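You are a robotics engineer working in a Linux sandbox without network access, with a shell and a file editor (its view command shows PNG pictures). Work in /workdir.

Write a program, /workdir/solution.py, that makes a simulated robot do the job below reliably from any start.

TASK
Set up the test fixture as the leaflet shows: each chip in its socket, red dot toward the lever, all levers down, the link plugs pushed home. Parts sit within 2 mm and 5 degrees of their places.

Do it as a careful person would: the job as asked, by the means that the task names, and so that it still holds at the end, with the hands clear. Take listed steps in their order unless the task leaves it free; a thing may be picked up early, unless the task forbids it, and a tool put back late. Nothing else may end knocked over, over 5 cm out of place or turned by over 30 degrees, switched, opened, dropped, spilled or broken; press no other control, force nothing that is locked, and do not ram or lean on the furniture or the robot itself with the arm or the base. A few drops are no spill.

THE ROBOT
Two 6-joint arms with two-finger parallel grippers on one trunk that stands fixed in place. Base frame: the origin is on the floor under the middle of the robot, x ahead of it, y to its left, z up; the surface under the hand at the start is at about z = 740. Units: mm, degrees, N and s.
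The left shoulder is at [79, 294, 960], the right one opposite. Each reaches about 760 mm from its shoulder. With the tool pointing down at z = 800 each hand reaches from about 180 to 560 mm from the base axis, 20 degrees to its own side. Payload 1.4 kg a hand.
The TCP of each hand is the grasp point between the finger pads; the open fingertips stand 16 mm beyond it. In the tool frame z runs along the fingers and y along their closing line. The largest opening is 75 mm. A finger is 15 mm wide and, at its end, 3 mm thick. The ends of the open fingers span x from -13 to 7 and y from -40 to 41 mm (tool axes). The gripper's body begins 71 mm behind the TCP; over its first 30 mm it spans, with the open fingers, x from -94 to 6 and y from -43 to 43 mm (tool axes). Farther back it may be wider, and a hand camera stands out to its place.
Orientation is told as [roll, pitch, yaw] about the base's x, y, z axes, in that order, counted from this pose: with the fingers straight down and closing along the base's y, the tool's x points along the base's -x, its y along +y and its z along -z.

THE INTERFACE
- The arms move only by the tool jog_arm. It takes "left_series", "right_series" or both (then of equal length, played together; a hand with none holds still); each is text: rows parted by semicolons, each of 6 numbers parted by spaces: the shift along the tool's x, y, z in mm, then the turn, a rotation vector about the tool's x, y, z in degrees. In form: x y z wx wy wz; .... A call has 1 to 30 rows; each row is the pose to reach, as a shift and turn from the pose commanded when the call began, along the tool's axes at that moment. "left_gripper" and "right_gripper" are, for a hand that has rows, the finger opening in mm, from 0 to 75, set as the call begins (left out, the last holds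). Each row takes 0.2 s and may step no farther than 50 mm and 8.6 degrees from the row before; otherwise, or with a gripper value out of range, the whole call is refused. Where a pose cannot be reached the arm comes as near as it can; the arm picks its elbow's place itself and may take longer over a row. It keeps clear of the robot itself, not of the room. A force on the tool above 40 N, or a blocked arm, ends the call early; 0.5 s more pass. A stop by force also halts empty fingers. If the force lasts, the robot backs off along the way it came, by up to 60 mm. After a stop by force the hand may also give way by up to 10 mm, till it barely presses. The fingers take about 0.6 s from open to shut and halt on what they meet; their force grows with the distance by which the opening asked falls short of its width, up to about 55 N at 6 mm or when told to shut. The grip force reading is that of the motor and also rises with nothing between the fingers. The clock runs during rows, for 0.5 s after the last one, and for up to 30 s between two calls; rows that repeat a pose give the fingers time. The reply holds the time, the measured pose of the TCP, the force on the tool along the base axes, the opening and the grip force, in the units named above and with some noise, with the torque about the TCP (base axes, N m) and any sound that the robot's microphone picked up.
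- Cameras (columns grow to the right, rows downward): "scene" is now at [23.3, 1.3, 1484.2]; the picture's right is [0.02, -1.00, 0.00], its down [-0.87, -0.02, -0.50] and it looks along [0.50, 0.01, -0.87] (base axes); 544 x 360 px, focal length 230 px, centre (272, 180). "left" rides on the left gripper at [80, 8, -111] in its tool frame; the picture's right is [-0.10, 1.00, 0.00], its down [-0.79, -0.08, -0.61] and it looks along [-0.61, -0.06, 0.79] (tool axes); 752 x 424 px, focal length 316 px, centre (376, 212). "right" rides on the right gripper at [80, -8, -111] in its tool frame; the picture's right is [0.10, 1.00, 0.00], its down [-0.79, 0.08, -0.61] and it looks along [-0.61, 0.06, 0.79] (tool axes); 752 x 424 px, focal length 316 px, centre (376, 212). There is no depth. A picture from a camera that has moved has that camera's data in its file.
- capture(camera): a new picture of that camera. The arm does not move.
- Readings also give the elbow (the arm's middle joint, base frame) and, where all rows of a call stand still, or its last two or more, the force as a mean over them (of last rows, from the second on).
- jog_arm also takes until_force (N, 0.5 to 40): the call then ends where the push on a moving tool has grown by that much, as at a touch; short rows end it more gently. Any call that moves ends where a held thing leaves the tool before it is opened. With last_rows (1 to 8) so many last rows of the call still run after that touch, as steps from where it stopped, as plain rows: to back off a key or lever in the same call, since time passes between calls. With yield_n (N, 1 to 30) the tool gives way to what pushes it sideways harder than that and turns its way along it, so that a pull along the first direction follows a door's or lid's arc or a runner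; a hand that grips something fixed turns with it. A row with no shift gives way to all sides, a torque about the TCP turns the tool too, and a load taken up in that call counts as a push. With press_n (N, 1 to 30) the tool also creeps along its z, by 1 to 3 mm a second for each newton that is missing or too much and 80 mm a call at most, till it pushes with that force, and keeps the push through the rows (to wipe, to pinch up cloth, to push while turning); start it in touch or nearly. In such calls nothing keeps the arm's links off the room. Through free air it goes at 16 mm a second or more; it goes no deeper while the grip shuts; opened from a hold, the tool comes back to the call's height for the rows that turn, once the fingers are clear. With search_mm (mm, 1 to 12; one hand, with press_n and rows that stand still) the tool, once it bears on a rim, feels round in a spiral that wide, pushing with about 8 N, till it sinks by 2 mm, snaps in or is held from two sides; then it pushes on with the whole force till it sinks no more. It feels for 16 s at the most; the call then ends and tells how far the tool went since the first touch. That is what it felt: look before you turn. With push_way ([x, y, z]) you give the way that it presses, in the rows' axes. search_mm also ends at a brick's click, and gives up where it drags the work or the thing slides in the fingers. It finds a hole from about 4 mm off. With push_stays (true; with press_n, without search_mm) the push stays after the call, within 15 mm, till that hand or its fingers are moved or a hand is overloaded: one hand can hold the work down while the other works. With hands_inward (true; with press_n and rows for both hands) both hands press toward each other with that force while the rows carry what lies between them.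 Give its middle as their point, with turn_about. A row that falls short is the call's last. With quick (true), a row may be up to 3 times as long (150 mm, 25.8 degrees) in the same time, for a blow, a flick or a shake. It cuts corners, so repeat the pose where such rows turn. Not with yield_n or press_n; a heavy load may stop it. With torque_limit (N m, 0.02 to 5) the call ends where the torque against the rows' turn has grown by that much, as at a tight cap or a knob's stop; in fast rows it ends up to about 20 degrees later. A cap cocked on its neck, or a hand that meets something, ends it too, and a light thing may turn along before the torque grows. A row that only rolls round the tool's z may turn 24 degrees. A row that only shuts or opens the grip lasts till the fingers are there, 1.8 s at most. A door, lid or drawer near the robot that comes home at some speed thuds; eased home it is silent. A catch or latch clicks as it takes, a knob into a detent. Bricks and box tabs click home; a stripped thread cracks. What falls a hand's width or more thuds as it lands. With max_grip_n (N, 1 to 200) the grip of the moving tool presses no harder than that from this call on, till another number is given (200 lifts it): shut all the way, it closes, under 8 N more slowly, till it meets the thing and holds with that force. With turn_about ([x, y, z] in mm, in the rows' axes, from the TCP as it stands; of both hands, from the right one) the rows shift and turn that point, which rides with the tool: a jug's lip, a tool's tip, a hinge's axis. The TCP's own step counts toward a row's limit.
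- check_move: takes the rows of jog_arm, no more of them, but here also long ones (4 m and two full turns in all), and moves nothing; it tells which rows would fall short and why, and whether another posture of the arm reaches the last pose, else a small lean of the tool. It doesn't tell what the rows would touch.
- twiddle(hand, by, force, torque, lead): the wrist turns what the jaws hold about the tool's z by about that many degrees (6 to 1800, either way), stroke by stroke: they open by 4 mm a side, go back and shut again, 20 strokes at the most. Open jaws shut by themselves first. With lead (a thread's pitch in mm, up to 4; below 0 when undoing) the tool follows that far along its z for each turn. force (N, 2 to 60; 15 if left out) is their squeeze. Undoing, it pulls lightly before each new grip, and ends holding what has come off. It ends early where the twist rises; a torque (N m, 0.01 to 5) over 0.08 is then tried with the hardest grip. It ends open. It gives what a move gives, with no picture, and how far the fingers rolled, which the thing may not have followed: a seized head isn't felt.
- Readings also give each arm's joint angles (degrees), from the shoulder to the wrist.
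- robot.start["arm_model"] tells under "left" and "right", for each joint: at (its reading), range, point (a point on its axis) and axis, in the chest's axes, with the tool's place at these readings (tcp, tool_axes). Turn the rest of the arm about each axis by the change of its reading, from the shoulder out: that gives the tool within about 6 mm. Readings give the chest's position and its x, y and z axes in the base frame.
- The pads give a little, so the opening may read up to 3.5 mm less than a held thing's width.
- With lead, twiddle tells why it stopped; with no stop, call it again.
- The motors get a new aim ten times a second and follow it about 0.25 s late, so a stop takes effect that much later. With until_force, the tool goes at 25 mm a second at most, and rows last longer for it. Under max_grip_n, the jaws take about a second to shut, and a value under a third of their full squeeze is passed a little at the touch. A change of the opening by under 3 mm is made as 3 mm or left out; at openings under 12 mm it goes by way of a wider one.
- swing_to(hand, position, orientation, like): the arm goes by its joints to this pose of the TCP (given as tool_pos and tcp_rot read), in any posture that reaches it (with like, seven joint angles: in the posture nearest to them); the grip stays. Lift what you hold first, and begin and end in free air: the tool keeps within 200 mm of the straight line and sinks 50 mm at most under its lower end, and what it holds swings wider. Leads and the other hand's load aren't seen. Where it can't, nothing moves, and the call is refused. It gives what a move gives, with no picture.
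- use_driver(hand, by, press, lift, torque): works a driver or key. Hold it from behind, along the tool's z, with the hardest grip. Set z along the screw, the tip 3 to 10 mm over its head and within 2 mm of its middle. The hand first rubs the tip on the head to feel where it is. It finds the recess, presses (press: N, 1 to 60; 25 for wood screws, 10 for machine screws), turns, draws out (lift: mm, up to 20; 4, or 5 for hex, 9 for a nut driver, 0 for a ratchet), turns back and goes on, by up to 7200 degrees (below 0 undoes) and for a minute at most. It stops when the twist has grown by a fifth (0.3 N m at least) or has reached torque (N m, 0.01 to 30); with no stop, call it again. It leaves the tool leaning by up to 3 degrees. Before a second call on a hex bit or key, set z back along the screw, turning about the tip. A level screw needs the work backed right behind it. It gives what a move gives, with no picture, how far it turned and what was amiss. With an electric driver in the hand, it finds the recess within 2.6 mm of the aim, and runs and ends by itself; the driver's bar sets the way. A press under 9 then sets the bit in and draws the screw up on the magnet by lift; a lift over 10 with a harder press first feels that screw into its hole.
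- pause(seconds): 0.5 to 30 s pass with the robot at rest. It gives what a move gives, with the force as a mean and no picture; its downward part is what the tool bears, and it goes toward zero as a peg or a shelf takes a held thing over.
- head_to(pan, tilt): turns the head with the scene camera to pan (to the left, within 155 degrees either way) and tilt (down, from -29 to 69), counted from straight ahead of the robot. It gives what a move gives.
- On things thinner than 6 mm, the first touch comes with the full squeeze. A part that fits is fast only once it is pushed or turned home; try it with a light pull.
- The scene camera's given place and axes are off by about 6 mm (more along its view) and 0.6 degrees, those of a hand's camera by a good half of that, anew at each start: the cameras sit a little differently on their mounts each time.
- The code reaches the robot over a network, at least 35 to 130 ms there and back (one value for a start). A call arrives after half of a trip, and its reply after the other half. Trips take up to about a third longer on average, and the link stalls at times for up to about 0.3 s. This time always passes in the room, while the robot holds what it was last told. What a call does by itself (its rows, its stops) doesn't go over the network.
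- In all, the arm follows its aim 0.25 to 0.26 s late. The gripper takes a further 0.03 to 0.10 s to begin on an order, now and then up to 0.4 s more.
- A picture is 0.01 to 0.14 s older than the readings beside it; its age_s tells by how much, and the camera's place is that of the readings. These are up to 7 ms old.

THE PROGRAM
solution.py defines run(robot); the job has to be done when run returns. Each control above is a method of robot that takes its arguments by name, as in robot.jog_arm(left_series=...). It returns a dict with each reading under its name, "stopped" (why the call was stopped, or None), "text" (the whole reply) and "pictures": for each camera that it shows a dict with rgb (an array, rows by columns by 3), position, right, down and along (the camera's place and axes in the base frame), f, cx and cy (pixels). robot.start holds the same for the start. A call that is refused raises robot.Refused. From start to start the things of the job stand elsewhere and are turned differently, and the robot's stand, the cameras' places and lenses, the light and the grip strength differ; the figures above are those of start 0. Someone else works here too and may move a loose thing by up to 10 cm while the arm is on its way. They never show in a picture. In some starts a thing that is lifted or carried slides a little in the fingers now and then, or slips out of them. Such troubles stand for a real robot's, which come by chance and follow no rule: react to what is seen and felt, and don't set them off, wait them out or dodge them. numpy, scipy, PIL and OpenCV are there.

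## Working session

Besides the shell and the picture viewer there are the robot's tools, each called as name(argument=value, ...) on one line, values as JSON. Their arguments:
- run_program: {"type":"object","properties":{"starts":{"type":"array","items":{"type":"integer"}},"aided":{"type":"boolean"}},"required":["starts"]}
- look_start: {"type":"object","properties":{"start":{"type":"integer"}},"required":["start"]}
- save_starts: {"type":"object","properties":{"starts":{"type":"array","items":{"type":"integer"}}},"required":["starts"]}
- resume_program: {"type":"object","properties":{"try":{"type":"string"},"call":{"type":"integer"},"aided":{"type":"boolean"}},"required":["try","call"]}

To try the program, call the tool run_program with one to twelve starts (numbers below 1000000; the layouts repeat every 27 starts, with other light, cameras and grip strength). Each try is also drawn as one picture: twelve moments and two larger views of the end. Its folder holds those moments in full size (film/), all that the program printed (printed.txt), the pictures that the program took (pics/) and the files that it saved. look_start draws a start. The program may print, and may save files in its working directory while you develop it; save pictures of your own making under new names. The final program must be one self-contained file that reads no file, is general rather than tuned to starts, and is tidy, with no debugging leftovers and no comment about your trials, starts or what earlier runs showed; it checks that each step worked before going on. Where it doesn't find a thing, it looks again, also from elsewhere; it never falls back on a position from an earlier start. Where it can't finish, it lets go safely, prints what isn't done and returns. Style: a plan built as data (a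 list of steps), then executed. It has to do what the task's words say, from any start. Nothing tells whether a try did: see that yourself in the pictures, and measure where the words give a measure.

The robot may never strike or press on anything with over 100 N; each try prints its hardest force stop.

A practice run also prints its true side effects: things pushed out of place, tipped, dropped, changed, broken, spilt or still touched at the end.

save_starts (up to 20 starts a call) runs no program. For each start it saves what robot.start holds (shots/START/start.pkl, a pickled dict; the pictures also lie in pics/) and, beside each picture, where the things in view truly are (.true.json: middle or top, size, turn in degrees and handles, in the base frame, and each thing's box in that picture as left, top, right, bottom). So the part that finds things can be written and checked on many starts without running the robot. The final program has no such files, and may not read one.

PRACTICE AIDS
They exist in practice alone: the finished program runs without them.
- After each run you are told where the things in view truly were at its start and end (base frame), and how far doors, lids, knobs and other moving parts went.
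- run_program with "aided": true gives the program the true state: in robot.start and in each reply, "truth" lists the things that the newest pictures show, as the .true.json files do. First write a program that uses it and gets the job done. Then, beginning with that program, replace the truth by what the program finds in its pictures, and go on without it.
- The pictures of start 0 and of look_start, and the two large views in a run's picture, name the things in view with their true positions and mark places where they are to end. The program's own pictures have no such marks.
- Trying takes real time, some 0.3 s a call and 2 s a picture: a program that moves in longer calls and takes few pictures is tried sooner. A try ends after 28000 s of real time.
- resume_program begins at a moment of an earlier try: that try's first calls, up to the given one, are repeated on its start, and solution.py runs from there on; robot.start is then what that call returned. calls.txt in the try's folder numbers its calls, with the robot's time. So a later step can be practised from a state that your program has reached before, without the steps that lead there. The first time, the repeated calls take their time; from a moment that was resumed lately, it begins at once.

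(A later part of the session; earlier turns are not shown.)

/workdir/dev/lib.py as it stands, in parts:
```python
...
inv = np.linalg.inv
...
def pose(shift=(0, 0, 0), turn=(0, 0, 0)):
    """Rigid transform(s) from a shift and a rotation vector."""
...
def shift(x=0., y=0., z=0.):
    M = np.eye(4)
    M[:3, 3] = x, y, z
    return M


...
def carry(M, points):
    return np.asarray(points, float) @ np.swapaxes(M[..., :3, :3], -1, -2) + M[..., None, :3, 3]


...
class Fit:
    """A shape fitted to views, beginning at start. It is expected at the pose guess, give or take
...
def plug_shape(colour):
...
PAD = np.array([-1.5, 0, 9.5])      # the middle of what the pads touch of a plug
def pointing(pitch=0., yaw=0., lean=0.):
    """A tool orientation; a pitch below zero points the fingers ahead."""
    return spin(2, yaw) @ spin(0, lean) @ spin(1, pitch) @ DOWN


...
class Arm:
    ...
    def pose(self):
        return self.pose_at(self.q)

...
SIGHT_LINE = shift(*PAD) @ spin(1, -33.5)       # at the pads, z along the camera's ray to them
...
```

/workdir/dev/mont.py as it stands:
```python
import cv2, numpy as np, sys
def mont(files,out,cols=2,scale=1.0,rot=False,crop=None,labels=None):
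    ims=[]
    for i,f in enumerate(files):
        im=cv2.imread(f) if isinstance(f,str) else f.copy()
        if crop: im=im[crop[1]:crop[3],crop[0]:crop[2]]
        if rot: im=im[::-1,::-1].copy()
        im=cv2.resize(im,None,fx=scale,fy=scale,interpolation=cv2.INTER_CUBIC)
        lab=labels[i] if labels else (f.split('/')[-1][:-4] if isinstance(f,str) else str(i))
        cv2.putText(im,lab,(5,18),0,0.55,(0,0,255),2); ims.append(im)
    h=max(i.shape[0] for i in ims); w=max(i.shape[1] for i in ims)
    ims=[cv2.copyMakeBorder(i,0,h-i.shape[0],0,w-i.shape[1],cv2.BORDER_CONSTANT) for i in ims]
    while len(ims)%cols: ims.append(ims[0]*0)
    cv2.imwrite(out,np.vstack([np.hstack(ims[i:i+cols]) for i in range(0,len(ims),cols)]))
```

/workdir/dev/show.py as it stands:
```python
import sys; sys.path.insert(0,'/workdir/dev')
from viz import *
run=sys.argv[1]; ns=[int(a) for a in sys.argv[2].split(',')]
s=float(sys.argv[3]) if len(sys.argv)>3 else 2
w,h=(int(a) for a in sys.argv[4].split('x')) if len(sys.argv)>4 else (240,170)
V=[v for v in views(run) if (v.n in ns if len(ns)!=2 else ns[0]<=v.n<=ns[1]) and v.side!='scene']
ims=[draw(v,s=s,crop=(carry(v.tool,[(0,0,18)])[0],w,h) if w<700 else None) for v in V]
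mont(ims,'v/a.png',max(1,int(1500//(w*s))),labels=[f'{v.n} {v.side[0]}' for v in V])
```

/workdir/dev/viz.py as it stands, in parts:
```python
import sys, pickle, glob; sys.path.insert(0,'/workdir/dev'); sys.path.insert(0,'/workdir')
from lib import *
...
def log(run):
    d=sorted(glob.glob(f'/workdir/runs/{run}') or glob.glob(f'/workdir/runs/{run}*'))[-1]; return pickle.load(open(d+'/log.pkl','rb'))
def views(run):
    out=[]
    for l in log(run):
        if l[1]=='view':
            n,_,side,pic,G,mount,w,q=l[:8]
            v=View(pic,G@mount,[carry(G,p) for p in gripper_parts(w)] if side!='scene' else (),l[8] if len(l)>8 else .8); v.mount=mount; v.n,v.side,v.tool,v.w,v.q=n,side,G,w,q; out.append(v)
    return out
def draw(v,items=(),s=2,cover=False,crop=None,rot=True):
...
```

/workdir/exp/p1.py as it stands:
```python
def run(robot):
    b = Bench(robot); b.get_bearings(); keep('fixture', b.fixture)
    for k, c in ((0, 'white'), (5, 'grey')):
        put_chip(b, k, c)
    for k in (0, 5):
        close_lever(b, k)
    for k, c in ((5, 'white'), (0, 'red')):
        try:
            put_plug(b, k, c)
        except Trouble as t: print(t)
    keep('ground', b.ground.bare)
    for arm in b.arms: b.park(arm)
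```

```bash
cd /workdir
wc -l src/*.py; grep -v "sight\|Trace\|File\|settled" runs/017_start0/out.txt | cut -c1-200 | head -150
```

```text
   72 src/10_geometry.py
   58 src/20_kinematics.py
  190 src/30_vision.py
  108 src/35_shapes.py
  158 src/37_things.py
  202 src/40_arm.py
  302 src/50_bench.py
  302 src/60_handling.py
   60 src/70_chips.py
   80 src/75_levers.py
   77 src/80_plugs.py
 1609 total
[1] mount left 0.93 [-1.15  0.67 -1.   -0.02 -0.26 -0.07]
[3] mount right 0.96 [ 0.38 -1.34 -4.69  0.12 -0.25 -0.16]
[6] fixture 0.89 [509.54 -71.26 770.72] -0.41
[29] chip purple 1.0 83 [410.5  205.9  759.01] -11.7
[29] chip purple 1.0 83 [429.99 299.67 759.9 ] 168.28
[29] chip white 1.0 83 [420.33 252.9  759.02] 168.32
[29] chip grey 0.95 79 [489.93 189.03 756.86] -11.82
[29] chip None 0.67 22 [511.57 287.37 753.34] -3.9
[29] chip white 1.0 83 [499.86 236.43 756.8 ] -11.98
[29] route white 101.25 left 5 [420.33 252.9  759.02] 168.32
[31]   again 1.0 83 [ 0.22 -0.37 -0.05 -0.    0.06 -0.19] [420.19 253.31 758.95] True
[33]   again 1.0 83 [-0.02 -0.09 -0.07 -0.01  0.05  0.11] [420.22 253.39 758.93] True
[39]   gripped 15.2
[41]   hold 0.92 44 [-0.88  0.01  0.01 -0.03 -0.19 -0.01] 15.2 pad [0.44 0.01 1.22] 9.72
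[41] stage 7.18 [340.  40. 748.] 75.0
[43]   hold 0.94 44 [-0.02  0.17  0.01  0.07 -0.19  0.09] 15.2 pad [0.46 0.17 1.21] 9.54
[43]   taken 0
[48]   again 1.0 83 [-1.19  0.01 -0.03 -0.    0.06 -0.07] [339.68  38.85 747.97] True
[48] route white 1.31 right 2 [339.68  38.85 747.97] 74.93
[53]   again 1.0 83 [ 2.25  0.33  0.64  0.   -0.11  0.07] [339.95  41.11 748.64] False
[55]   again 1.0 83 [-0.09  0.1   0.36 -0.   -0.07  0.12] [339.83  41.05 748.36] False
[58]   gripped 14.9
[60]   hold 1.0 40 [-0.41  0.1  -0.    0.05 -0.3   0.03] 14.9 pad [-0.55 -0.1   1.06] 19.56
[62]   hold 1.0 44 [0.08 0.09 0.01 0.04 0.   0.02] 15.2 pad [-0.51 -0.09  1.13] 19.56
[64]   hold 1.0 44 [ 0.01  0.08  0.01  0.03 -0.11  0.01] 15.2 pad [-0.51 -0.08  1.15] 19.45
[64]   over [-0.36 -0.55 -4.02 -0.09  0.22  0.01]
[69]   hold 1.0 44 [-0.    0.08  0.01  0.02 -0.11  0.  ] 15.2 pad [-0.53 -0.08  1.15] 19.34
[69]   over [ 1.71  1.86  8.84  0.84 -0.52 -0.16]
[74]   hold 0.95 42 [-0.01  0.09  0.01  0.02 -0.05  0.01] 15.2 pad [-0.54 -0.09  1.15] 19.29
[74]   over [ 2.3   2.36 11.9   1.11 -0.83 -0.14]
[79]   hold 0.98 45 [ 1.01  0.03 -0.01 -0.03 -2.72 -0.03] 15.2 pad [ 0.11 -0.03  1.92] 16.57
[79]   over [-3.33 -2.2  -3.26 -0.06 -2.01  0.22]
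[85]   hold 0.98 44 [ 0.04 -0.01  0.01 -0.   -0.56  0.  ] 15.2 pad [0.13 0.01 1.95] 16.02
[85]   down [-0.33  0.34  2.25  0.56 -1.03 -0.3 ] [4.8 5.3 3.2]
[87]   hold 0.98 44 [-0.   -0.    0.02 -0.   -0.16 -0.  ] 15.2 pad [0.12 0.   1.96] 15.85
[87]   ahead [-0.3   0.38  2.2   0.42 -0.95 -0.04] [5.6 4.5 2. ]
[92]   seated 0.97 161 [-0.56 -0.03 -0.    0.59 -0.24  0.1 ] [True, True]
[92] route grey 129.14 left 2 [489.93 189.03 756.86] -11.82
[96]   again 1.0 83 [-1.1   0.39 -0.12  0.01  0.01  0.05] [488.93 189.63 758.88] True
[98]   again 1.0 83 [-0.07  0.05 -0.1   0.    0.02 -0.01] [488.88 189.69 758.9 ] True
[104]   gripped 15.2
[106]   hold 1.0 45 [-0.49  0.08  0.01  0.11  0.01  0.07] 15.2 pad [-0.94 -0.09  1.69] 20.02
[106] stage 6.63 [340.  20. 748.] 0.0
[108]   hold 1.0 46 [ 0.01  0.   -0.01  0.03 -0.19 -0.  ] 15.2 pad [-0.93 -0.    1.7 ] 19.83
[108]   taken 0
[113]   again 0.98 81 [-1.13  0.62 -0.02 -0.01  0.05 -0.32] [338.87  20.62 747.98] True
[113] route grey 0.82 right 1 [338.87  20.62 747.98] -0.32
[117]   again 0.96 80 [-0.57 -0.   -0.05 -0.    0.03  0.15] [338.3   20.62 747.95] True
[119]   again 0.96 80 [-0.21  0.67  0.02  0.01  0.02 -0.15] [338.09  21.29 748.02] True
[123]   gripped 15.2
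[125]   hold 1.0 48 [-0.81  0.08 -0.01 -0.02 -0.1  -0.  ] 15.2 pad [ 0.61 -0.08  1.91] 9.95
[127]   hold 0.96 46 [ 0.01  0.08  0.01 -0.01 -0.07 -0.04] 15.2 pad [ 0.62 -0.08  1.93] 9.88
[129]   hold 1.0 48 [-0.02  0.12  0.01  0.01  0.02 -0.01] 15.2 pad [ 0.59 -0.12  1.92] 9.9
[129]   over [-0.62  0.21 -1.54 -0.09  0.2   0.1 ]
[131]   hold 1.0 48 [-0.08  0.11  0.02  0.   -0.46  0.02] 15.2 pad [ 0.52 -0.11  1.88] 9.44
[131]   down [-0.79 -0.01  1.27  0.08  2.24 -0.11] [ 1.2 -0.1  3. ]
[133]   hold 0.98 47 [ 0.07  0.11  0.02  0.    0.33 -0.03] 15.2 pad [ 0.56 -0.11  1.94] 9.77
[133]   ahead [0.38 0.12 1.11 0.03 2.65 0.  ] [-1.2  0.2  1.5]
[138]   seated 0.93 154 [ 0.13  0.01  0.29  2.54 -0.69 -0.21] [True, True]
[140]   lever 0 0.0 0.9 0.24
[144]   knob right -25 5.9
[145]   turn 5.0 8.96 [-3.3   0.69 20.96] [6.9 1.8 0.6]
[146]   turn 5.0 10.45 [-3.79  0.6  20.57] [5.  1.  2.1]
[147]   turn 7.0 13.88 [-4.98  0.69 20.17] [ 5.7 -1.5  3.5]
[148]   turn 7.0 14.37 [-5.16  0.82 20.16] [8.1 1.8 4.4]
[149]   turn 9.0 17.57 [-6.25  1.21 19.75] [9.1 1.7 5.1]
[150]   turn 9.0 19.1 [-6.74  1.09 19.46] [ 7.8 -0.3  4.1]
[151]   turn 11.0 46.54 [-17.33   0.7   16.42] [ 8.  -0.3  4.7]
[152]   turn 11.0 90.49 [-28.76  -0.09  -0.24] [5.  0.8 6.2]
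[153]   turn 11.0 101.05 [-26.2   -0.59  -5.12] [-0.4  0.8 11.9]
[158]   lever 0 90.0 0.78 0.29
[160]   lever 5 0.0 0.93 0.28
[163]   knob right -15 5.9
[164]   turn 5.0 9.96 [-3.78  1.58 21.55] [4.2 1.5 1.7]
[165]   turn 5.0 10.88 [-4.14  2.   21.54] [6.6 0.6 3.5]
[166]   turn 7.0 12.4 [-4.63  1.9  21.04] [6.6 1.2 3.9]
[167]   turn 9.0 14.16 [-5.23  1.92 20.75] [8.7 1.4 4.9]
[168]   turn 11.0 31.13 [-11.88   2.05  19.67] [9.3 1.3 6.1]
[169]   turn 11.0 67.24 [-24.85   1.56  10.42] [7.3 0.6 5.6]
[170]   turn 11.0 89.18 [-27.7    1.06   0.4 ] [3.5 0.6 8.4]
[171]   turn 11.0 96.53 [-25.84   0.57  -2.96] [-1.1  1.4  9.3]
[176]   lever 5 88.0 0.95 0.32
[178] plug blue 0.74 28 [ 545.35 -259.2   746.32] -173.36
[178] plug white 0.41 21 [ 526.41 -369.84  746.37] -179.4
[180] plug blue 0.93 65 [ 545.83 -259.76  745.64] -173.6
[180] plug white 0.99 69 [ 573.26 -455.73  745.45] -62.25
[182] plug blue 0.5 19 [ 830.28 -497.81  746.59] -18.18
[182] plug white 0.99 70 [ 572.73 -456.59  744.66] -63.23
[184] plug blue 0.44 18 [ 543.92 -269.85  746.79] -101.93
[184] plug white 0.87 66 [ 572.93 -455.11  745.66] -61.94
[184]   inspect 0.84 124 [ 572.2  -455.42  746.61] 3.22 [False, True]
[184] route white 7.61 right 150 [ 572.2  -455.42  746.61] -62.64
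[186]   again 0.99 70 [-0.55  2.39 -0.69 -0.    0.04 -0.22] [ 568.13 -442.26  745.82] False
[188]   again 0.89 63 [-0.99 -0.65 -1.05 -0.01  0.02 -0.08] [ 567.12 -441.67  745.45] False
[191]   gripped 29.7
[193]   hold 0.91 39 [-0.39 -0.19  0.27 -0.05  1.68 -0.04] 29.7 pad [-3.15  0.2  12.38] 113.7
[193] stage 6.81 [ 420.  -447.   746.5] -90.0
[194] TROUBLE the right arm was stopped: stopped in row 13 (right hand): the held thing left the tool; the commanded pose is now the measured one
[196]   hold 0.08 5 [10.93 -0.02  8.   -1.2  -0.05 -1.14] 0.0 pad [-16.67   0.16  11.59] 113.65
[200] plug blue 0.33 24 [ 545.07 -265.17  746.73] 150.22
[200] plug white 0.93 63 [ 444.84 -457.7   745.38] -88.99
[202] plug white 0.9 64 [ 446.1  -459.11  744.81] -88.73
[204] plug blue 0.32 7 [ 533.06 -259.44  746.32] -113.96
[204] plug white 0.82 62 [ 445.77 -457.58  745.6 ] -88.16
[204]   inspect 0.75 110 [ 445.66 -457.83  747.03] 1.87 [False, True]
[204] route white 1.15 right 30 [ 445.66 -457.83  747.03] -88.87
[206]   again 0.89 63 [ 0.   -0.24 -0.69 -0.   -0.01  0.17] [ 445.12 -444.84  745.81] False
[208]   again 0.92 65 [-0.02  0.08 -0.87 -0.   -0.02  0.12] [ 445.18 -444.81  745.63] False
[211]   gripped 29.7
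[213]   hold 0.85 45 [ 0.65  0.17  0.52 -0.01 -0.61  0.12] 29.7 pad [-2.06 -0.17 16.48] 67.48
[216]   hold 0.91 48 [-0.14  0.15 -0.01 -0.02  0.15  0.06] 29.7 pad [-2.02 -0.15 16.35] 67.63
[218]   hold 0.96 51 [-0.03  0.23  0.17  0.02  0.14  0.2 ] 29.7 pad [-2.19 -0.23 16.29] 67.77
[220]   hold 0.68 36 [0.02 0.22 0.19 0.02 0.04 0.22] 29.7 pad [-2.38 -0.22 16.27] 67.81
[220]   pivot 1.0 67.81 [  88.21 -136.1   -12.14] [ 1.4 -0.1  0.5]
[222]   hold 0.6 32 [-0.02 -0.04  0.13  0.01  0.02 -0.03] 29.7 pad [-2.5   0.04 16.22] 67.83
[222]   pivot 1.5 67.83 [  87.42 -136.53  -13.08] [ 1.8 -0.9  1.1]
[224]   hold 0.66 35 [-0.02  0.01  0.14  0.   -0.06  0.02] 29.7 pad [-2.63 -0.01 16.18] 67.77
[224]   pivot 2.0 67.77 [  87.45 -136.4   -13.12] [1.8 0.4 0.2]
[226]   hold 0.42 22 [-0.1   0.07  0.14 -0.   -0.24 -0.07] 29.7 pad [-2.75 -0.07 16.05] 67.54
[226] TROUBLE the white plug is not in the hand
[228]   hold 0.91 48 [-0.1   0.13  0.36 -0.   -0.5   0.04] 29.7 pad [-2.97 -0.13 16.02] 67.27
[230]   hold 1.0 53 [-0.02  0.1   0.13 -0.02 -0.31 -0.11] 29.7 pad [-3.09 -0.1  15.97] 66.96
[232]   hold 0.94 50 [ 0.    0.18  0.15 -0.02 -0.27  0.03] 29.7 pad [-3.23 -0.18 15.95] 66.69
[234]   hold 0.64 36 [  0.11   0.29   0.25  -0.   -14.82   0.02] 29.7 pad [-3.47 -0.29 16.08] 51.86
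[234]   pivot 1.0 51.86 [  95.99 -135.37  -13.64] [-0.2  0.1  0. ]
[236]   hold 0.59 24 [  2.91  -0.4    7.01   0.23 -33.75  -0.28] 29.7 pad [-7.16  0.35 22.71] 18.12
[236]   pivot 1.5 18.12 [ 118.82 -136.5   -14.38] [4.1 0.4 0.1]
[240]   hold 0.8 39 [-8.01  0.22 -7.79  0.27 40.01 -0.49] 29.0 pad [ 0.86 -0.14 14.92] 58.13
[242]   hold 0.85 41 [-0.27  0.05 -0.23  0.    0.07  0.04] 29.0 pad [ 1.09 -0.05 14.66] 58.2
[244]   hold 0.67 33 [ 0.08  0.    0.08  0.01 -0.08  0.02] 29.0 pad [ 1.01 -0.   14.74] 58.12
[244]   over [-0.81 -0.22 -2.15 -0.31  0.46  0.2 ]
[249]   hold 0.72 36 [ 0.    0.02  0.06 -0.   -0.03  0.02] 29.0 pad [ 0.96 -0.02 14.75] 58.08
[249]   over [-0.06  0.04 -0.12 -0.23 -0.02  0.08]
[251]   hold 0.85 33 [  1.26  -0.59   7.29   0.14 -44.01  -0.31] 29.0 pad [-3.58  0.56 20.59] 14.08
[251]   push 0 [ 19.24  -0.6   16.78  -0.7  -44.35  -0.01] [30.42 -0.77  5.34] [-0.7  0.3  2.8]
[253]   hold 0.79 30 [-1.53  0.15 -5.52 -0.09  1.75  0.04] 29.4 pad [-0.39 -0.16 15.83] 15.83
[253]   push 3 [ 9.39  0.9  11.31 -0.85 -1.24  0.74] [ 9.74  0.67 -4.68] [-4.7 -0.1 -2.6]
[255]   hold 0.95 36 [-0.02  0.12 -0.5  -0.09  1.44  0.01] 29.4 pad [-0.01 -0.12 15.49] 17.26
[255]   push 6 [ 8.38  0.57 11.7  -0.07 -0.36  0.12] [ 8.49  0.55 -4.3 ] [ 1.2 -0.2  6.9]
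[257]   hold 0.97 38 [-0.01  0.09 -0.3  -0.09  0.83 -0.05] 29.4 pad [ 0.22 -0.09 15.3 ] 18.1
[257]   push 9 [ 7.73  0.49 12.01  0.09 -0.59  0.2 ] [ 7.9   0.52 -3.99] [ 1.3 -0.2 10.2]
[259]   hold 0.87 34 [-0.    0.04 -0.12 -0.08  0.41 -0.04] 29.4 pad [ 0.31 -0.04 15.23] 18.51
[259]   push 12 [ 7.43  0.41 12.21  0.24 -0.99  0.51] [ 7.71  0.48 -3.79] [ 3.9  0.6 13.9]
[261]   hold 0.82 32 [-0.09  0.01 -0.16 -0.08  0.52  0.03] 29.4 pad [ 0.39 -0.01 15.06] 19.03
[261]   push 15 [ 7.13  0.36 12.43  0.37 -0.87  0.43] [ 7.37  0.46 -3.56] [-1.1 -0.9 15.5]
[263]   hold 0.79 31 [-0.02  0.01 -0.11 -0.07  0.36  0.01] 29.4 pad [ 0.46 -0.01 14.98] 19.39
[263]   push 18 [ 6.89  0.35 12.51  0.43 -0.92  0.41] [ 7.15  0.47 -3.48] [ 3.2 -0.7 19.4]
[265]   hold 0.84 26 [  1.77   0.25  -0.17  -0.36 -14.79  -0.14] 29.0 pad [ 1.96 -0.26 15.94] 4.61
[265]   push 21 [  9.54   0.62  11.57   0.54 -15.82   0.65] [13.9   0.79 -3.82] [-0.3 -0.2 22.3]
    main(Recorder(robot))
```

```bash
cd /workdir && python3 dev/show.py 017_start0 213,216,218,220,226,228,232,234,236,240,244,249,251,255,263,265 2 187x150; grep "settled\|sight" runs/017_start0/out.txt | awk -F'[][]' '$2>=62 && $2<=87' | cut -c1-150; python3 - <<'EOF'
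import sys; sys.path.insert(0,'/workdir/dev')
from viz import *
for l in log('017_start0'):
    if l[1]=='call' and 61<=l[0]<=80 and l[2]=='jog_arm': print(l[0], l[4]['right_joint angles'], l[4]['right_ft_force'], l[4]['right_tool_pos'], l[4]['text'][:100].replace('\n',' ') if 'short' in l[4]['text'] else '')
EOF
```

```text
[62] sight right 0.98 431 [ 4.98 -1.09  2.67  0.12  0.3  -0.2 ] 0.35
[64] sight right 0.98 394 [-0.03 -0.2  -0.14  0.03 -0.02  0.01] 0.37
[68]   settled 4 [-2.3  -2.27 -9.08 -0.84  0.51  0.18]
[69] sight right 0.98 409 [ 0.28 -0.43  0.24  0.02  0.09  0.03] 0.37
[73]   settled 4 [ -2.01  -1.9  -10.94  -1.01   0.61   0.19]
[74] sight right 0.98 405 [-0.98  0.44 -0.55 -0.08 -0.18  0.02] 0.36
[78]   settled 4 [ 2.66  1.81  2.25  0.04 -0.65 -0.23]
[79] sight right 0.97 399 [ 0.23 -0.29  0.06  0.04  0.06  0.06] 0.33
[83]   settled 4 [ 0.45  0.81  3.29 -0.22  2.51  0.27]
[85] sight right 0.97 394 [-0.   -0.06  0.39  0.07 -0.01 -0.09] 0.34
[87] sight right 0.98 397 [ 0.3  -0.12 -0.16 -0.   -0.01  0.02] 0.36
61 [41.2, 71.7, 0.0, 27.5, 66.8, 101.0, 42.6] [1.7, 2.9, 1.3] [474.7, 60.4, 819.5] 
63 [41.0, 72.7, 0.0, 28.3, 64.6, 101.0, 42.5] [5.1, 4.0, 2.2] [478.5, 61.1, 807.0] 
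65 [41.0, 72.1, 0.0, 29.2, 64.1, 101.1, 42.4] [4.2, 3.8, -0.2] [478.9, 60.6, 808.3] 
66 [41.0, 71.9, 0.0, 28.5, 64.7, 100.9, 42.3] [-3.2, -2.7, -0.6] [479.3, 61.4, 813.4] 
67 [41.0, 72.3, 0.0, 28.6, 64.6, 100.7, 42.7] [2.4, 1.9, 0.5] [478.3, 61.4, 809.3] 
68 [41.0, 72.6, 0.0, 25.6, 66.3, 100.8, 42.7] [-4.5, -3.6, 0.1] [481.4, 63.8, 820.2] 
70 [41.0, 73.1, 0.0, 27.8, 64.8, 100.8, 42.7] [-5.2, -3.5, 2.2] [478.5, 61.8, 805.7] 
71 [41.0, 72.4, 0.0, 29.0, 64.1, 100.8, 42.1] [3.7, 4.3, 0.0] [478.7, 60.9, 807.1] 
72 [41.0, 72.0, 0.0, 29.2, 64.2, 100.7, 42.4] [-0.1, 1.6, 0.2] [478.4, 61.1, 809.6] 
73 [41.0, 72.0, 0.0, 26.4, 65.9, 100.7, 42.7] [-4.3, -3.6, -0.9] [481.3, 63.8, 822.4] 
75 [41.0, 73.4, 0.0, 27.3, 65.2, 100.7, 42.5] [-4.9, -4.3, 1.2] [478.3, 61.5, 806.2] 
76 [40.9, 72.5, 0.0, 28.9, 64.3, 100.6, 42.7] [0.7, -0.1, 0.1] [478.2, 60.9, 806.8] 
77 [41.0, 72.4, 0.0, 27.3, 66.1, 100.5, 42.3] [2.1, 1.6, 1.0] [477.2, 60.5, 814.6] 
78 [41.0, 72.2, 0.0, 29.0, 64.9, 100.5, 42.3] [3.8, 4.7, 3.5] [475.8, 59.7, 808.2] 
80 [41.0, 72.0, 0.0, 28.5, 64.6, 100.7, 42.6] [3.6, 3.3, -0.2] [479.0, 62.6, 812.8] 
```

View /workdir/v/a.png

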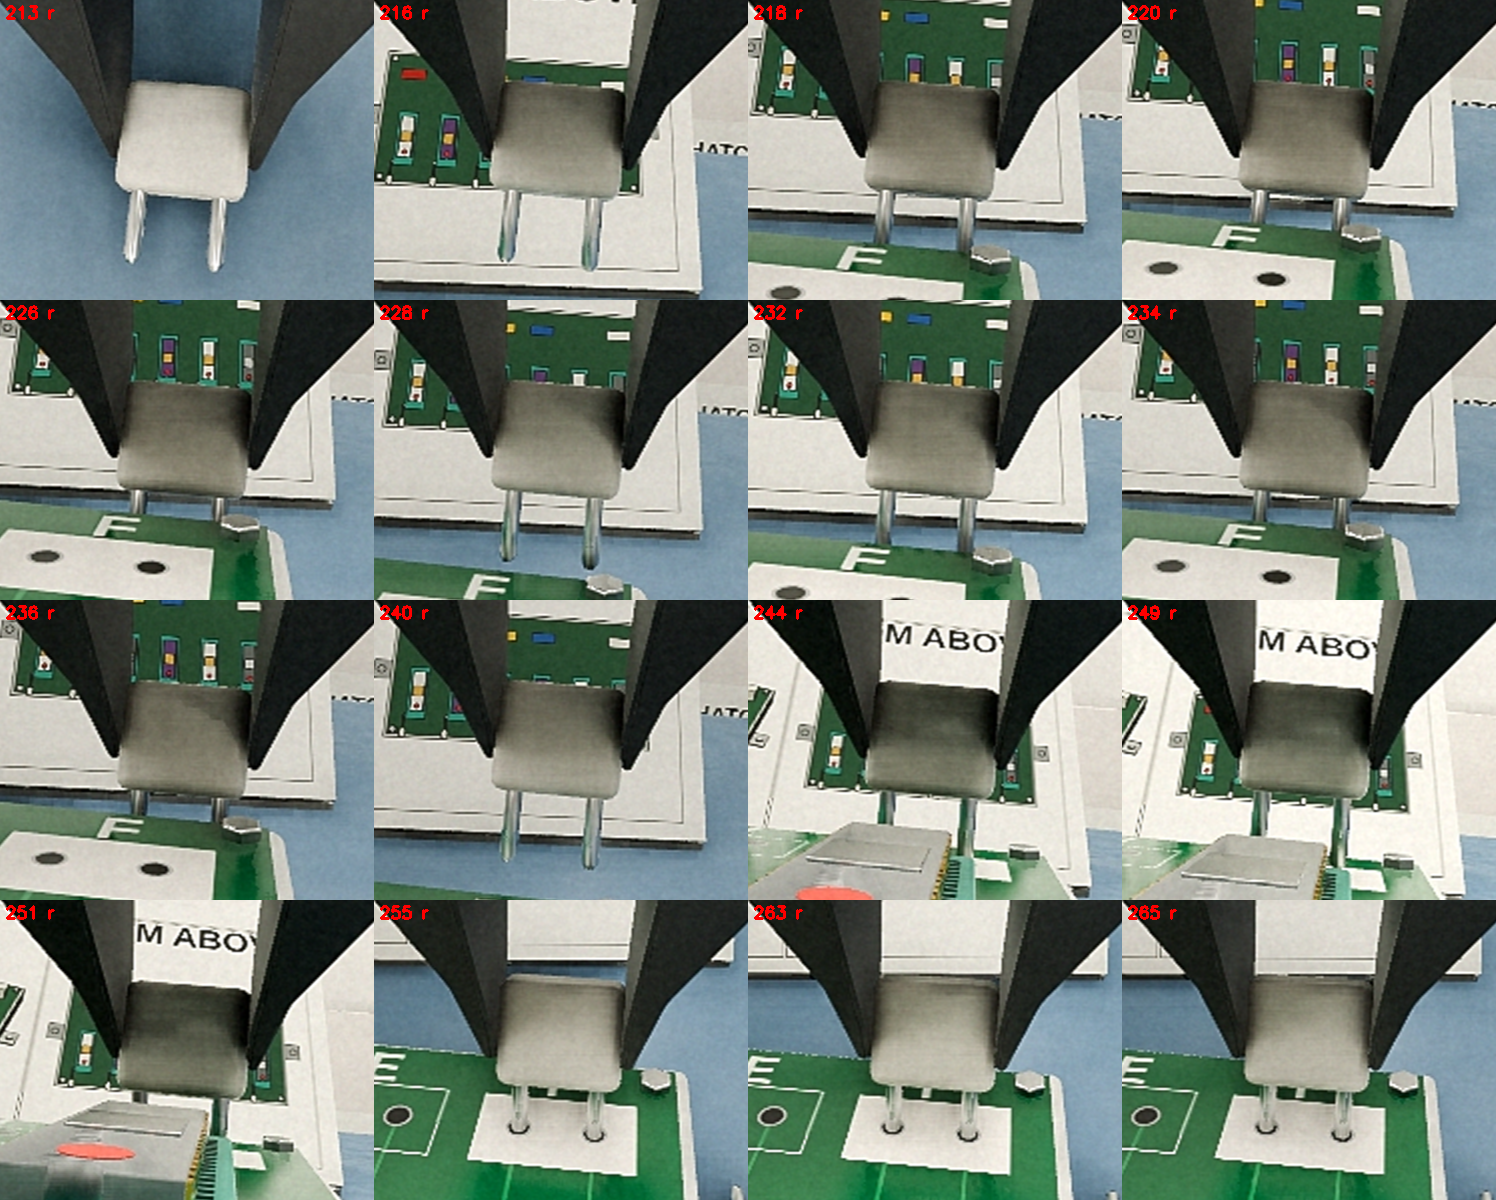

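```bash
cd /workdir && cat dev/jl.py; python3 dev/jl.py 017_start0 58 88 | cut -c1-170; grep -v "sight\|Trace\|File\|settled\|hold\|turn\|chip \|plug " runs/017_start4/out.txt | cut -c1-130 | sed -n 1,200p | grep -n "pivot\|TROUBLE\|seated\|over\|down\|route" | head -70
```

```text
import sys; sys.path.insert(0,'/workdir/dev')
from viz import *
run,a,b=sys.argv[1],int(sys.argv[2]),int(sys.argv[3]); cmd={}
for l in log(run):
    if l[1]!='call': continue
    n,_,name,kw,d=l
    if name=='swing_to':
        side=kw['hand']; cmd[side]=forward(SIDES[side],np.delete(kw['like'],2))
    elif name=='jog_arm':
        side='left' if 'left_series' in kw else 'right'; r=np.array([[float(x) for x in row.split()] for row in kw[side+'_series'].split(';')])
        cmd[side]=cmd[side]@pose(r[-1,:3],r[-1,3:])
        q=np.delete(d[side+'_joint angles'],2); c=backward(SIDES[side],cmd[side])
        if d['stopped']: cmd[side]=forward(SIDES[side],q)
        if a<=n<=b: print(n,side[0],len(r),'cmd',c,'lag',c-q,'pos',d[side+'_tool_pos'],'F',d[side+'_ft_force'],d['stopped'] or '')
58 r 6 cmd [ 50.48  42.3   99.99  18.87  81.12 -21.58] lag [ 0.18  0.5   0.19 -0.13 -0.18 -0.28] pos [331.5, 41.9, 761.4] F [-1.0, -1.1, 1.9] 
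59 r 7 cmd [ 50.5   38.37  98.51  23.08  81.09 -21.67] lag [ 0.2  -0.83 -0.29  0.28 -0.11 -0.47] pos [330.2, 41.3, 781.4] F [-0.6, -1.1, -0.5] 
61 r 29 cmd [ 41.06  71.79  27.42  66.76 101.31  42.18] lag [-0.14  0.09 -0.08 -0.04  0.31 -0.42] pos [474.7, 60.4, 819.5] F [1.7, 2.9, 1.3] 
63 r 4 cmd [ 40.9   72.94  28.5   64.58 101.39  42.18] lag [-0.1   0.24  0.2  -0.02  0.39 -0.32] pos [478.5, 61.1, 807.0] F [5.1, 4.0, 2.2] 
65 r 4 cmd [ 40.9   71.82  28.5   64.58 101.39  42.09] lag [-0.1  -0.28 -0.7   0.48  0.29 -0.31] pos [478.9, 60.6, 808.3] F [4.2, 3.8, -0.2] 
66 r 4 cmd [ 40.9   71.53  28.5   64.58 100.74  42.15] lag [-0.1  -0.37 -0.   -0.12 -0.16 -0.15] pos [479.3, 61.4, 813.4] F [-3.2, -2.7, -0.6] 
67 r 4 cmd [ 40.9   72.65  28.5   64.58 100.66  42.39] lag [-0.1   0.35 -0.1  -0.02 -0.04 -0.31] pos [478.3, 61.4, 809.3] F [2.4, 1.9, 0.5] 
68 r 4 cmd [ 40.9   71.59  28.5   64.58 100.94  42.31] lag [-0.1  -1.01  2.9  -1.72  0.14 -0.39] pos [481.4, 63.8, 820.2] F [-4.5, -3.6, 0.1] 
70 r 4 cmd [ 40.9   74.14  28.5   64.58 100.94  42.14] lag [-0.1   1.04  0.7  -0.22  0.14 -0.56] pos [478.5, 61.8, 805.7] F [-5.2, -3.5, 2.2] 
71 r 4 cmd [ 40.9   72.09  28.5   64.58 101.05  41.82] lag [-0.1  -0.31 -0.5   0.48  0.25 -0.28] pos [478.7, 60.9, 807.1] F [3.7, 4.3, 0.0] 
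72 r 4 cmd [ 40.9   71.66  28.49  64.58 100.58  42.03] lag [-0.1  -0.34 -0.71  0.38 -0.12 -0.37] pos [478.4, 61.1, 809.6] F [-0.1, 1.6, 0.2] 
73 r 4 cmd [ 40.9   71.41  28.5   64.58 100.58  42.26] lag [-0.1  -0.59  2.1  -1.32 -0.12 -0.44] pos [481.3, 63.8, 822.4] F [-4.3, -3.6, -0.9] 
75 r 4 cmd [ 40.9   73.83  28.5   64.58 100.58  42.11] lag [-0.1   0.43  1.2  -0.62 -0.12 -0.39] pos [478.3, 61.5, 806.2] F [-4.9, -4.3, 1.2] 
76 r 4 cmd [ 40.9   72.33  28.5   65.64 100.58  42.11] lag [-0.   -0.17 -0.4   1.34 -0.02 -0.59] pos [478.2, 60.9, 806.8] F [0.7, -0.1, 0.1] 
77 r 4 cmd [ 40.9   71.97  28.5   65.64 100.58  42.  ] lag [-0.1  -0.43  1.2  -0.46  0.08 -0.3 ] pos [477.2, 60.5, 814.6] F [2.1, 1.6, 1.0] 
78 r 4 cmd [ 40.9   73.36  28.5   65.31 100.58  42.09] lag [-0.1   1.16 -0.5   0.41  0.08 -0.21] pos [475.8, 59.7, 808.2] F [3.8, 4.7, 3.5] 
80 r 4 cmd [ 40.9   71.38  28.5   64.61 100.87  42.21] lag [-0.1  -0.62 -0.    0.01  0.17 -0.39] pos [479.0, 62.6, 812.8] F [3.6, 3.3, -0.2] 
81 r 4 cmd [ 40.9   72.68  28.5   64.61 101.04  42.14] lag [-0.1   0.08  0.2  -0.19  0.34 -0.26] pos [478.4, 61.1, 808.2] F [-5.9, -5.8, -0.6] 
82 r 4 cmd [ 40.9   71.74  28.5   64.61 101.04  42.25] lag [-0.1  -0.56  0.8  -0.59  0.24 -0.35] pos [479.5, 61.8, 813.6] F [-3.6, -2.9, -1.3] 
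83 r 4 cmd [ 40.9   73.03  28.5   64.61 100.5   42.25] lag [-0.    0.13  0.7  -0.39 -0.2  -0.45] pos [478.8, 61.1, 808.1] F [-2.7, -1.5, -0.5] 
84 r 7 cmd [ 40.9   72.11  30.19  63.15 100.5   42.25] lag [-0.1   0.21  0.09  0.05 -0.2  -0.55] pos [479.7, 62.3, 807.1] F [4.8, 5.3, 3.2] 
86 r 6 cmd [ 40.77  73.49  27.95  64.11 100.5   42.16] lag [-0.13  0.29  0.55 -0.59 -0.1  -0.34] pos [480.1, 62.5, 807.0] F [5.6, 4.5, 2.0] 
88 r 4 cmd [ 40.77  73.49  27.95  64.11 100.5   42.16] lag [-0.13 -0.31  1.45 -0.99  0.   -0.34] pos [480.5, 62.9, 806.0] F [-4.9, -4.0, 0.2] 
4:[29] route white 119.08 left 6 [441.98 232.39 757.78] -173.52
11:[49] route white 1.42 right 2 [335.51  82.5  747.85] 75.93
13:[56] route white 1.55 right 2 [335.3   81.89 748.59] 76.2
17:[72]   over [-1.74 -0.56 -3.76 -0.19 -1.57 -0.07]
18:[77]   over [ 0.02 -0.6   1.84  0.22 -1.74 -0.08]
19:[82]   over [ 0.27  0.4   0.49  0.51 -2.19  0.18]
20:[84]   down [ 1.94  2.44  8.85  1.27 -0.32 -0.11] [-4.2 -3.2 -0.3]
21:[85] TROUBLE the right arm cannot reach that far
25:[94] route white 0.9 left 1 [339.59  80.2  747.81] 15.3
27:[101] route white 0.9 left 1 [371.99 135.   747.51] 17.69
31:[116]   over [-0.65 -1.23 -0.57 -0.21  0.01  0.04]
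32:[121]   over [-2.23 -0.72 -0.14 -0.15  0.37 -0.37]
33:[126]   over [ 0.95 -1.18 -1.69 -0.26 -0.45  0.28]
34:[129]   over [-0.2   0.13  0.53 -0.01 -0.3   0.16]
35:[131]   down [ 0.51 -0.48  1.79 -0.18  1.82  0.12] [-1.9  1.7  0.2]
37:[138]   seated 0.96 159 [-0.14  0.08  0.04 -0.81 -0.53  0.23] [True, True]
38:[138] route grey 146.83 left 1 [528.55 194.18 755.52] 6.4
45:[157] route grey 0.93 right 1 [338.97  79.68 747.96] 14.85
49:[176]   over [ 0.19 -0.06 -1.44 -0.03  0.32  0.17]
50:[178]   down [0.16 0.11 2.86 0.07 2.56 0.13] [-1.8  1.1  2.2]
52:[185]   seated 0.91 151 [-0.14 -0.08  0.24  2.93 -0.5   0.24] [True, True]
62:[284] route white 1.87 right 60 [362.3  -12.04 745.86] 132.28
66:[306]   pivot 1.0 48.26 [  95.33 -135.65   -5.02] [1.4 0.8 2.4]
67:[308]   pivot 1.5 48.31 [  95.22 -135.63   -4.99] [1.3 0.4 0.3]
68:[310]   pivot 2.0 48.4 [  94.96 -135.66   -4.98] [1.1 0.2 1.1]
69:[312]   pivot 2.5 48.54 [  94.79 -135.65   -5.02] [1.3 1.1 0.1]
70:[314]   pivot 3.0 48.74 [  94.53 -135.61   -5.05] [3.5 0.6 2.2]
71:[316]   pivot 3.5 48.78 [  94.3  -135.57   -5.09] [1.2 0.1 2. ]
72:[318]   pivot 4.0 48.79 [  93.48 -135.6    -5.03] [4.2 0.6 0.2]
73:[320]   pivot 4.5 48.94 [  92.95 -135.59   -4.86] [ 2.5 -0.1  1.8]
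74:[322]   pivot 5.0 49.0 [  92.8  -135.58   -4.78] [5.1 0.7 1.7]
75:[324]   pivot 5.5 49.15 [  92.59 -135.59   -4.71] [4.1 0.  2.1]
79:[336] route white 0.72 right 30 [ 341.07 -240.25  746.43] -54.51
86:[371] route white 0.69 right 30 [ 337.46 -281.94  746.2 ] 89.7
90:[388]   pivot 1.0 58.22 [  85.78 -134.99   -9.3 ] [ 0.  -0.1 -0.1]
91:[398]   pivot 1.0 42.63 [  91.61 -135.88  -11.32] [-0.4 -0.3  0.6]
92:[400]   pivot 1.5 22.34 [  91.85 -138.18   -9.22] [ 1.5  0.6 -0.5]
96:[416] route white 0.69 right 30 [ 340.28 -281.4   746.14] 90.45
100:[432]   pivot 1.0 57.44 [  88.63 -137.93  -10.18] [-0.1 -0.1  0.5]
104:[450] route white 0.68 right 30 [ 339.71 -281.29  746.26] 88.4
108:[484]   pivot 1.0 68.06 [  87.09 -135.68  -12.55] [-0.9 -0.1  0.6]
109:[486]   pivot 1.5 67.87 [  87.22 -135.4   -12.99] [-0.9 -0.4  0.4]
110:[488]   pivot 2.0 67.7 [  87.36 -135.25  -13.07] [-1.9  0.  -0.1]
111:[490]   pivot 2.5 67.46 [  87.41 -135.18  -13.24] [ 1.6 -1.1  0.7]
112:[500]   pivot 1.0 67.5 [  85.84 -135.45  -14.01] [-5.  -0.9 -0.7]
113:[502]   pivot 1.5 67.07 [  86.48 -135.11  -14.35] [ 0.5 -0.1  0.8]
114:[504]   pivot 2.0 66.62 [  86.97 -135.08  -14.55] [1.6 0.1 0.2]
119:[520] route red 7.27 right 123 [ 335.44 -150.51  746.  ] 167.79
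126:[539] route red 0.91 left 30 [339.54  99.42 745.93] -89.93
130:[557]   pivot 1.0 66.83 [ 88.47 137.56 -11.28] [ 0.5 -0.1 -0.2]
131:[559]   pivot 1.5 66.74 [ 88.85 137.57 -11.62] [ 3.9 -0.9  0.8]
132:[561]   pivot 2.0 66.72 [ 88.75 137.65 -11.77] [ 0.5  0.1 -0.7]
133:[563]   pivot 2.5 66.61 [ 88.72 137.47 -11.96] [ 1.1  1.  -1.2]
134:[565]   pivot 3.0 66.29 [ 88.08 137.51 -12.6 ] [0.4 1.6 0.6]
135:[575]   pivot 1.0 64.14 [ 88.78 138.16 -12.06] [-4.9  1.5  0.2]
136:[577]   pivot 1.5 63.99 [ 82.5  140.43 -16.47] [ 0.9 -1.1 -0.7]
137:[579]   pivot 2.0 63.87 [ 82.69 140.18 -16.68] [ 1.9 -0.5 -0.5]
138:[581]   pivot 2.5 63.38 [ 82.49 140.15 -17.26] [ 3.3 -0.6  0. ]
142:[593] route red 0.68 left 30 [339.6  181.27 746.08] -103.73
146:[609]   pivot 1.0 66.49 [ 89.22 137.99 -10.87] [-0.1 -0.7  0.3]
147:[611]   pivot 1.5 66.75 [ 89.03 137.86 -11.08] [ 1.7 -1.6 -0.5]
148:[613]   pivot 2.0 66.97 [ 88.83 137.85 -10.99] [0.2 0.2 1.2]
149:[615]   pivot 2.5 66.99 [ 88.37 137.77 -11.74] [ 4.8 -1.2  0.5]
150:[617]   pivot 3.0 66.42 [ 87.02 137.92 -12.42] [ 2.3 -0.9 -0.3]
151:[619]   pivot 3.5 67.21 [ 84.79 138.91 -17.54] [2.2 0.8 0.9]
152:[629]   pivot 1.0 67.64 [ 86.99 135.68 -10.97] [0.9 0.  1.7]
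153:[631]   pivot 1.5 67.54 [ 81.84 136.53 -14.1 ] [ 3.3 -1.2  0.5]
154:[633]   pivot 2.0 67.19 [ 81.5  136.54 -14.39] [0.5 1.5 0.2]
158:[645] route red 0.68 left 30 [341.56 181.46 746.51] -109.27
162:[661]   pivot 1.0 66.73 [ 89.08 135.3  -10.91] [ 1.3 -1.   0.2]
```

```bash
cd /workdir && grep -n "gripped 29\|gripped 30\|gripped 28" runs/017_start4/out.txt | cut -c1-30 | tr '\n' ' '; cat > dev/t4.py <<'EOF'
import sys; sys.path.insert(0,'/workdir/dev')
from viz import *
def held(a,z=16,x=-2.5): return inv(shift(x,0,z) @ pointing(-a) @ shift(*-PAD))
if __name__=='__main__':
    ims=[]
    for run,n,col,a in (('017_start0',193,'white',113),('017_start0',213,'white',68),('017_start0',228,'white',68),('017_start0',240,'white',55),('017_start4',531,'red',110),('017_start4',550,'red',68),('017_start4',553,'red',68),('017_start4',569,'red',60)):
        v=min((v for v in views(run) if v.side!='scene'),key=lambda v:abs(v.n-n)); sh=plug_shape(col)
        f=Fit([v],sh,v.tool@held(a,16 if a<100 else 13),(3,1,3,1,1,1),v.tool@SIGHT_LINE)
        print(v.n,f.share,f.count,carry(inv(f.pose)@v.tool,[PAD]))
        ims.append(draw(v,[(sh,f.pose)],s=4,crop=(f.pose[:3,3]+f.pose[:3,2]*5,94,120)))
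    mont(ims,'v/a.png',4)
EOF
python3 dev/t4.py
```

```text
248:[291]   gripped 29.7 309:[346]   gripped 29.6 340:[379]   gripped 29.7 384:[423]   gripped 29.7 418:[459]   gripped 29.7 497:[530]   gripped 29.6 512:[548]   gripped 29.7 572:[600]   gripped 29.7 632:[652]   gripped 29.7 698:[709]   gripped 29.8 193 0.8837209302325582 38 [[-3.17  0.21 12.45]]
213 0.9056603773584906 48 [[-3.29 -0.24 16.26]]
228 0.8679245283018868 46 [[-3.41 -0.1  15.87]]
240 0.72 36 [[-1.74 -0.18 16.1 ]]
532 0.27906976744186046 12 [[-1.03  0.03 12.35]]
550 0.8301886792452831 44 [[-3.25  0.15 15.39]]
553 0.8301886792452831 44 [[-3.48  0.42 15.34]]
569 0.96 48 [[-5.07 -0.03 15.41]]
```

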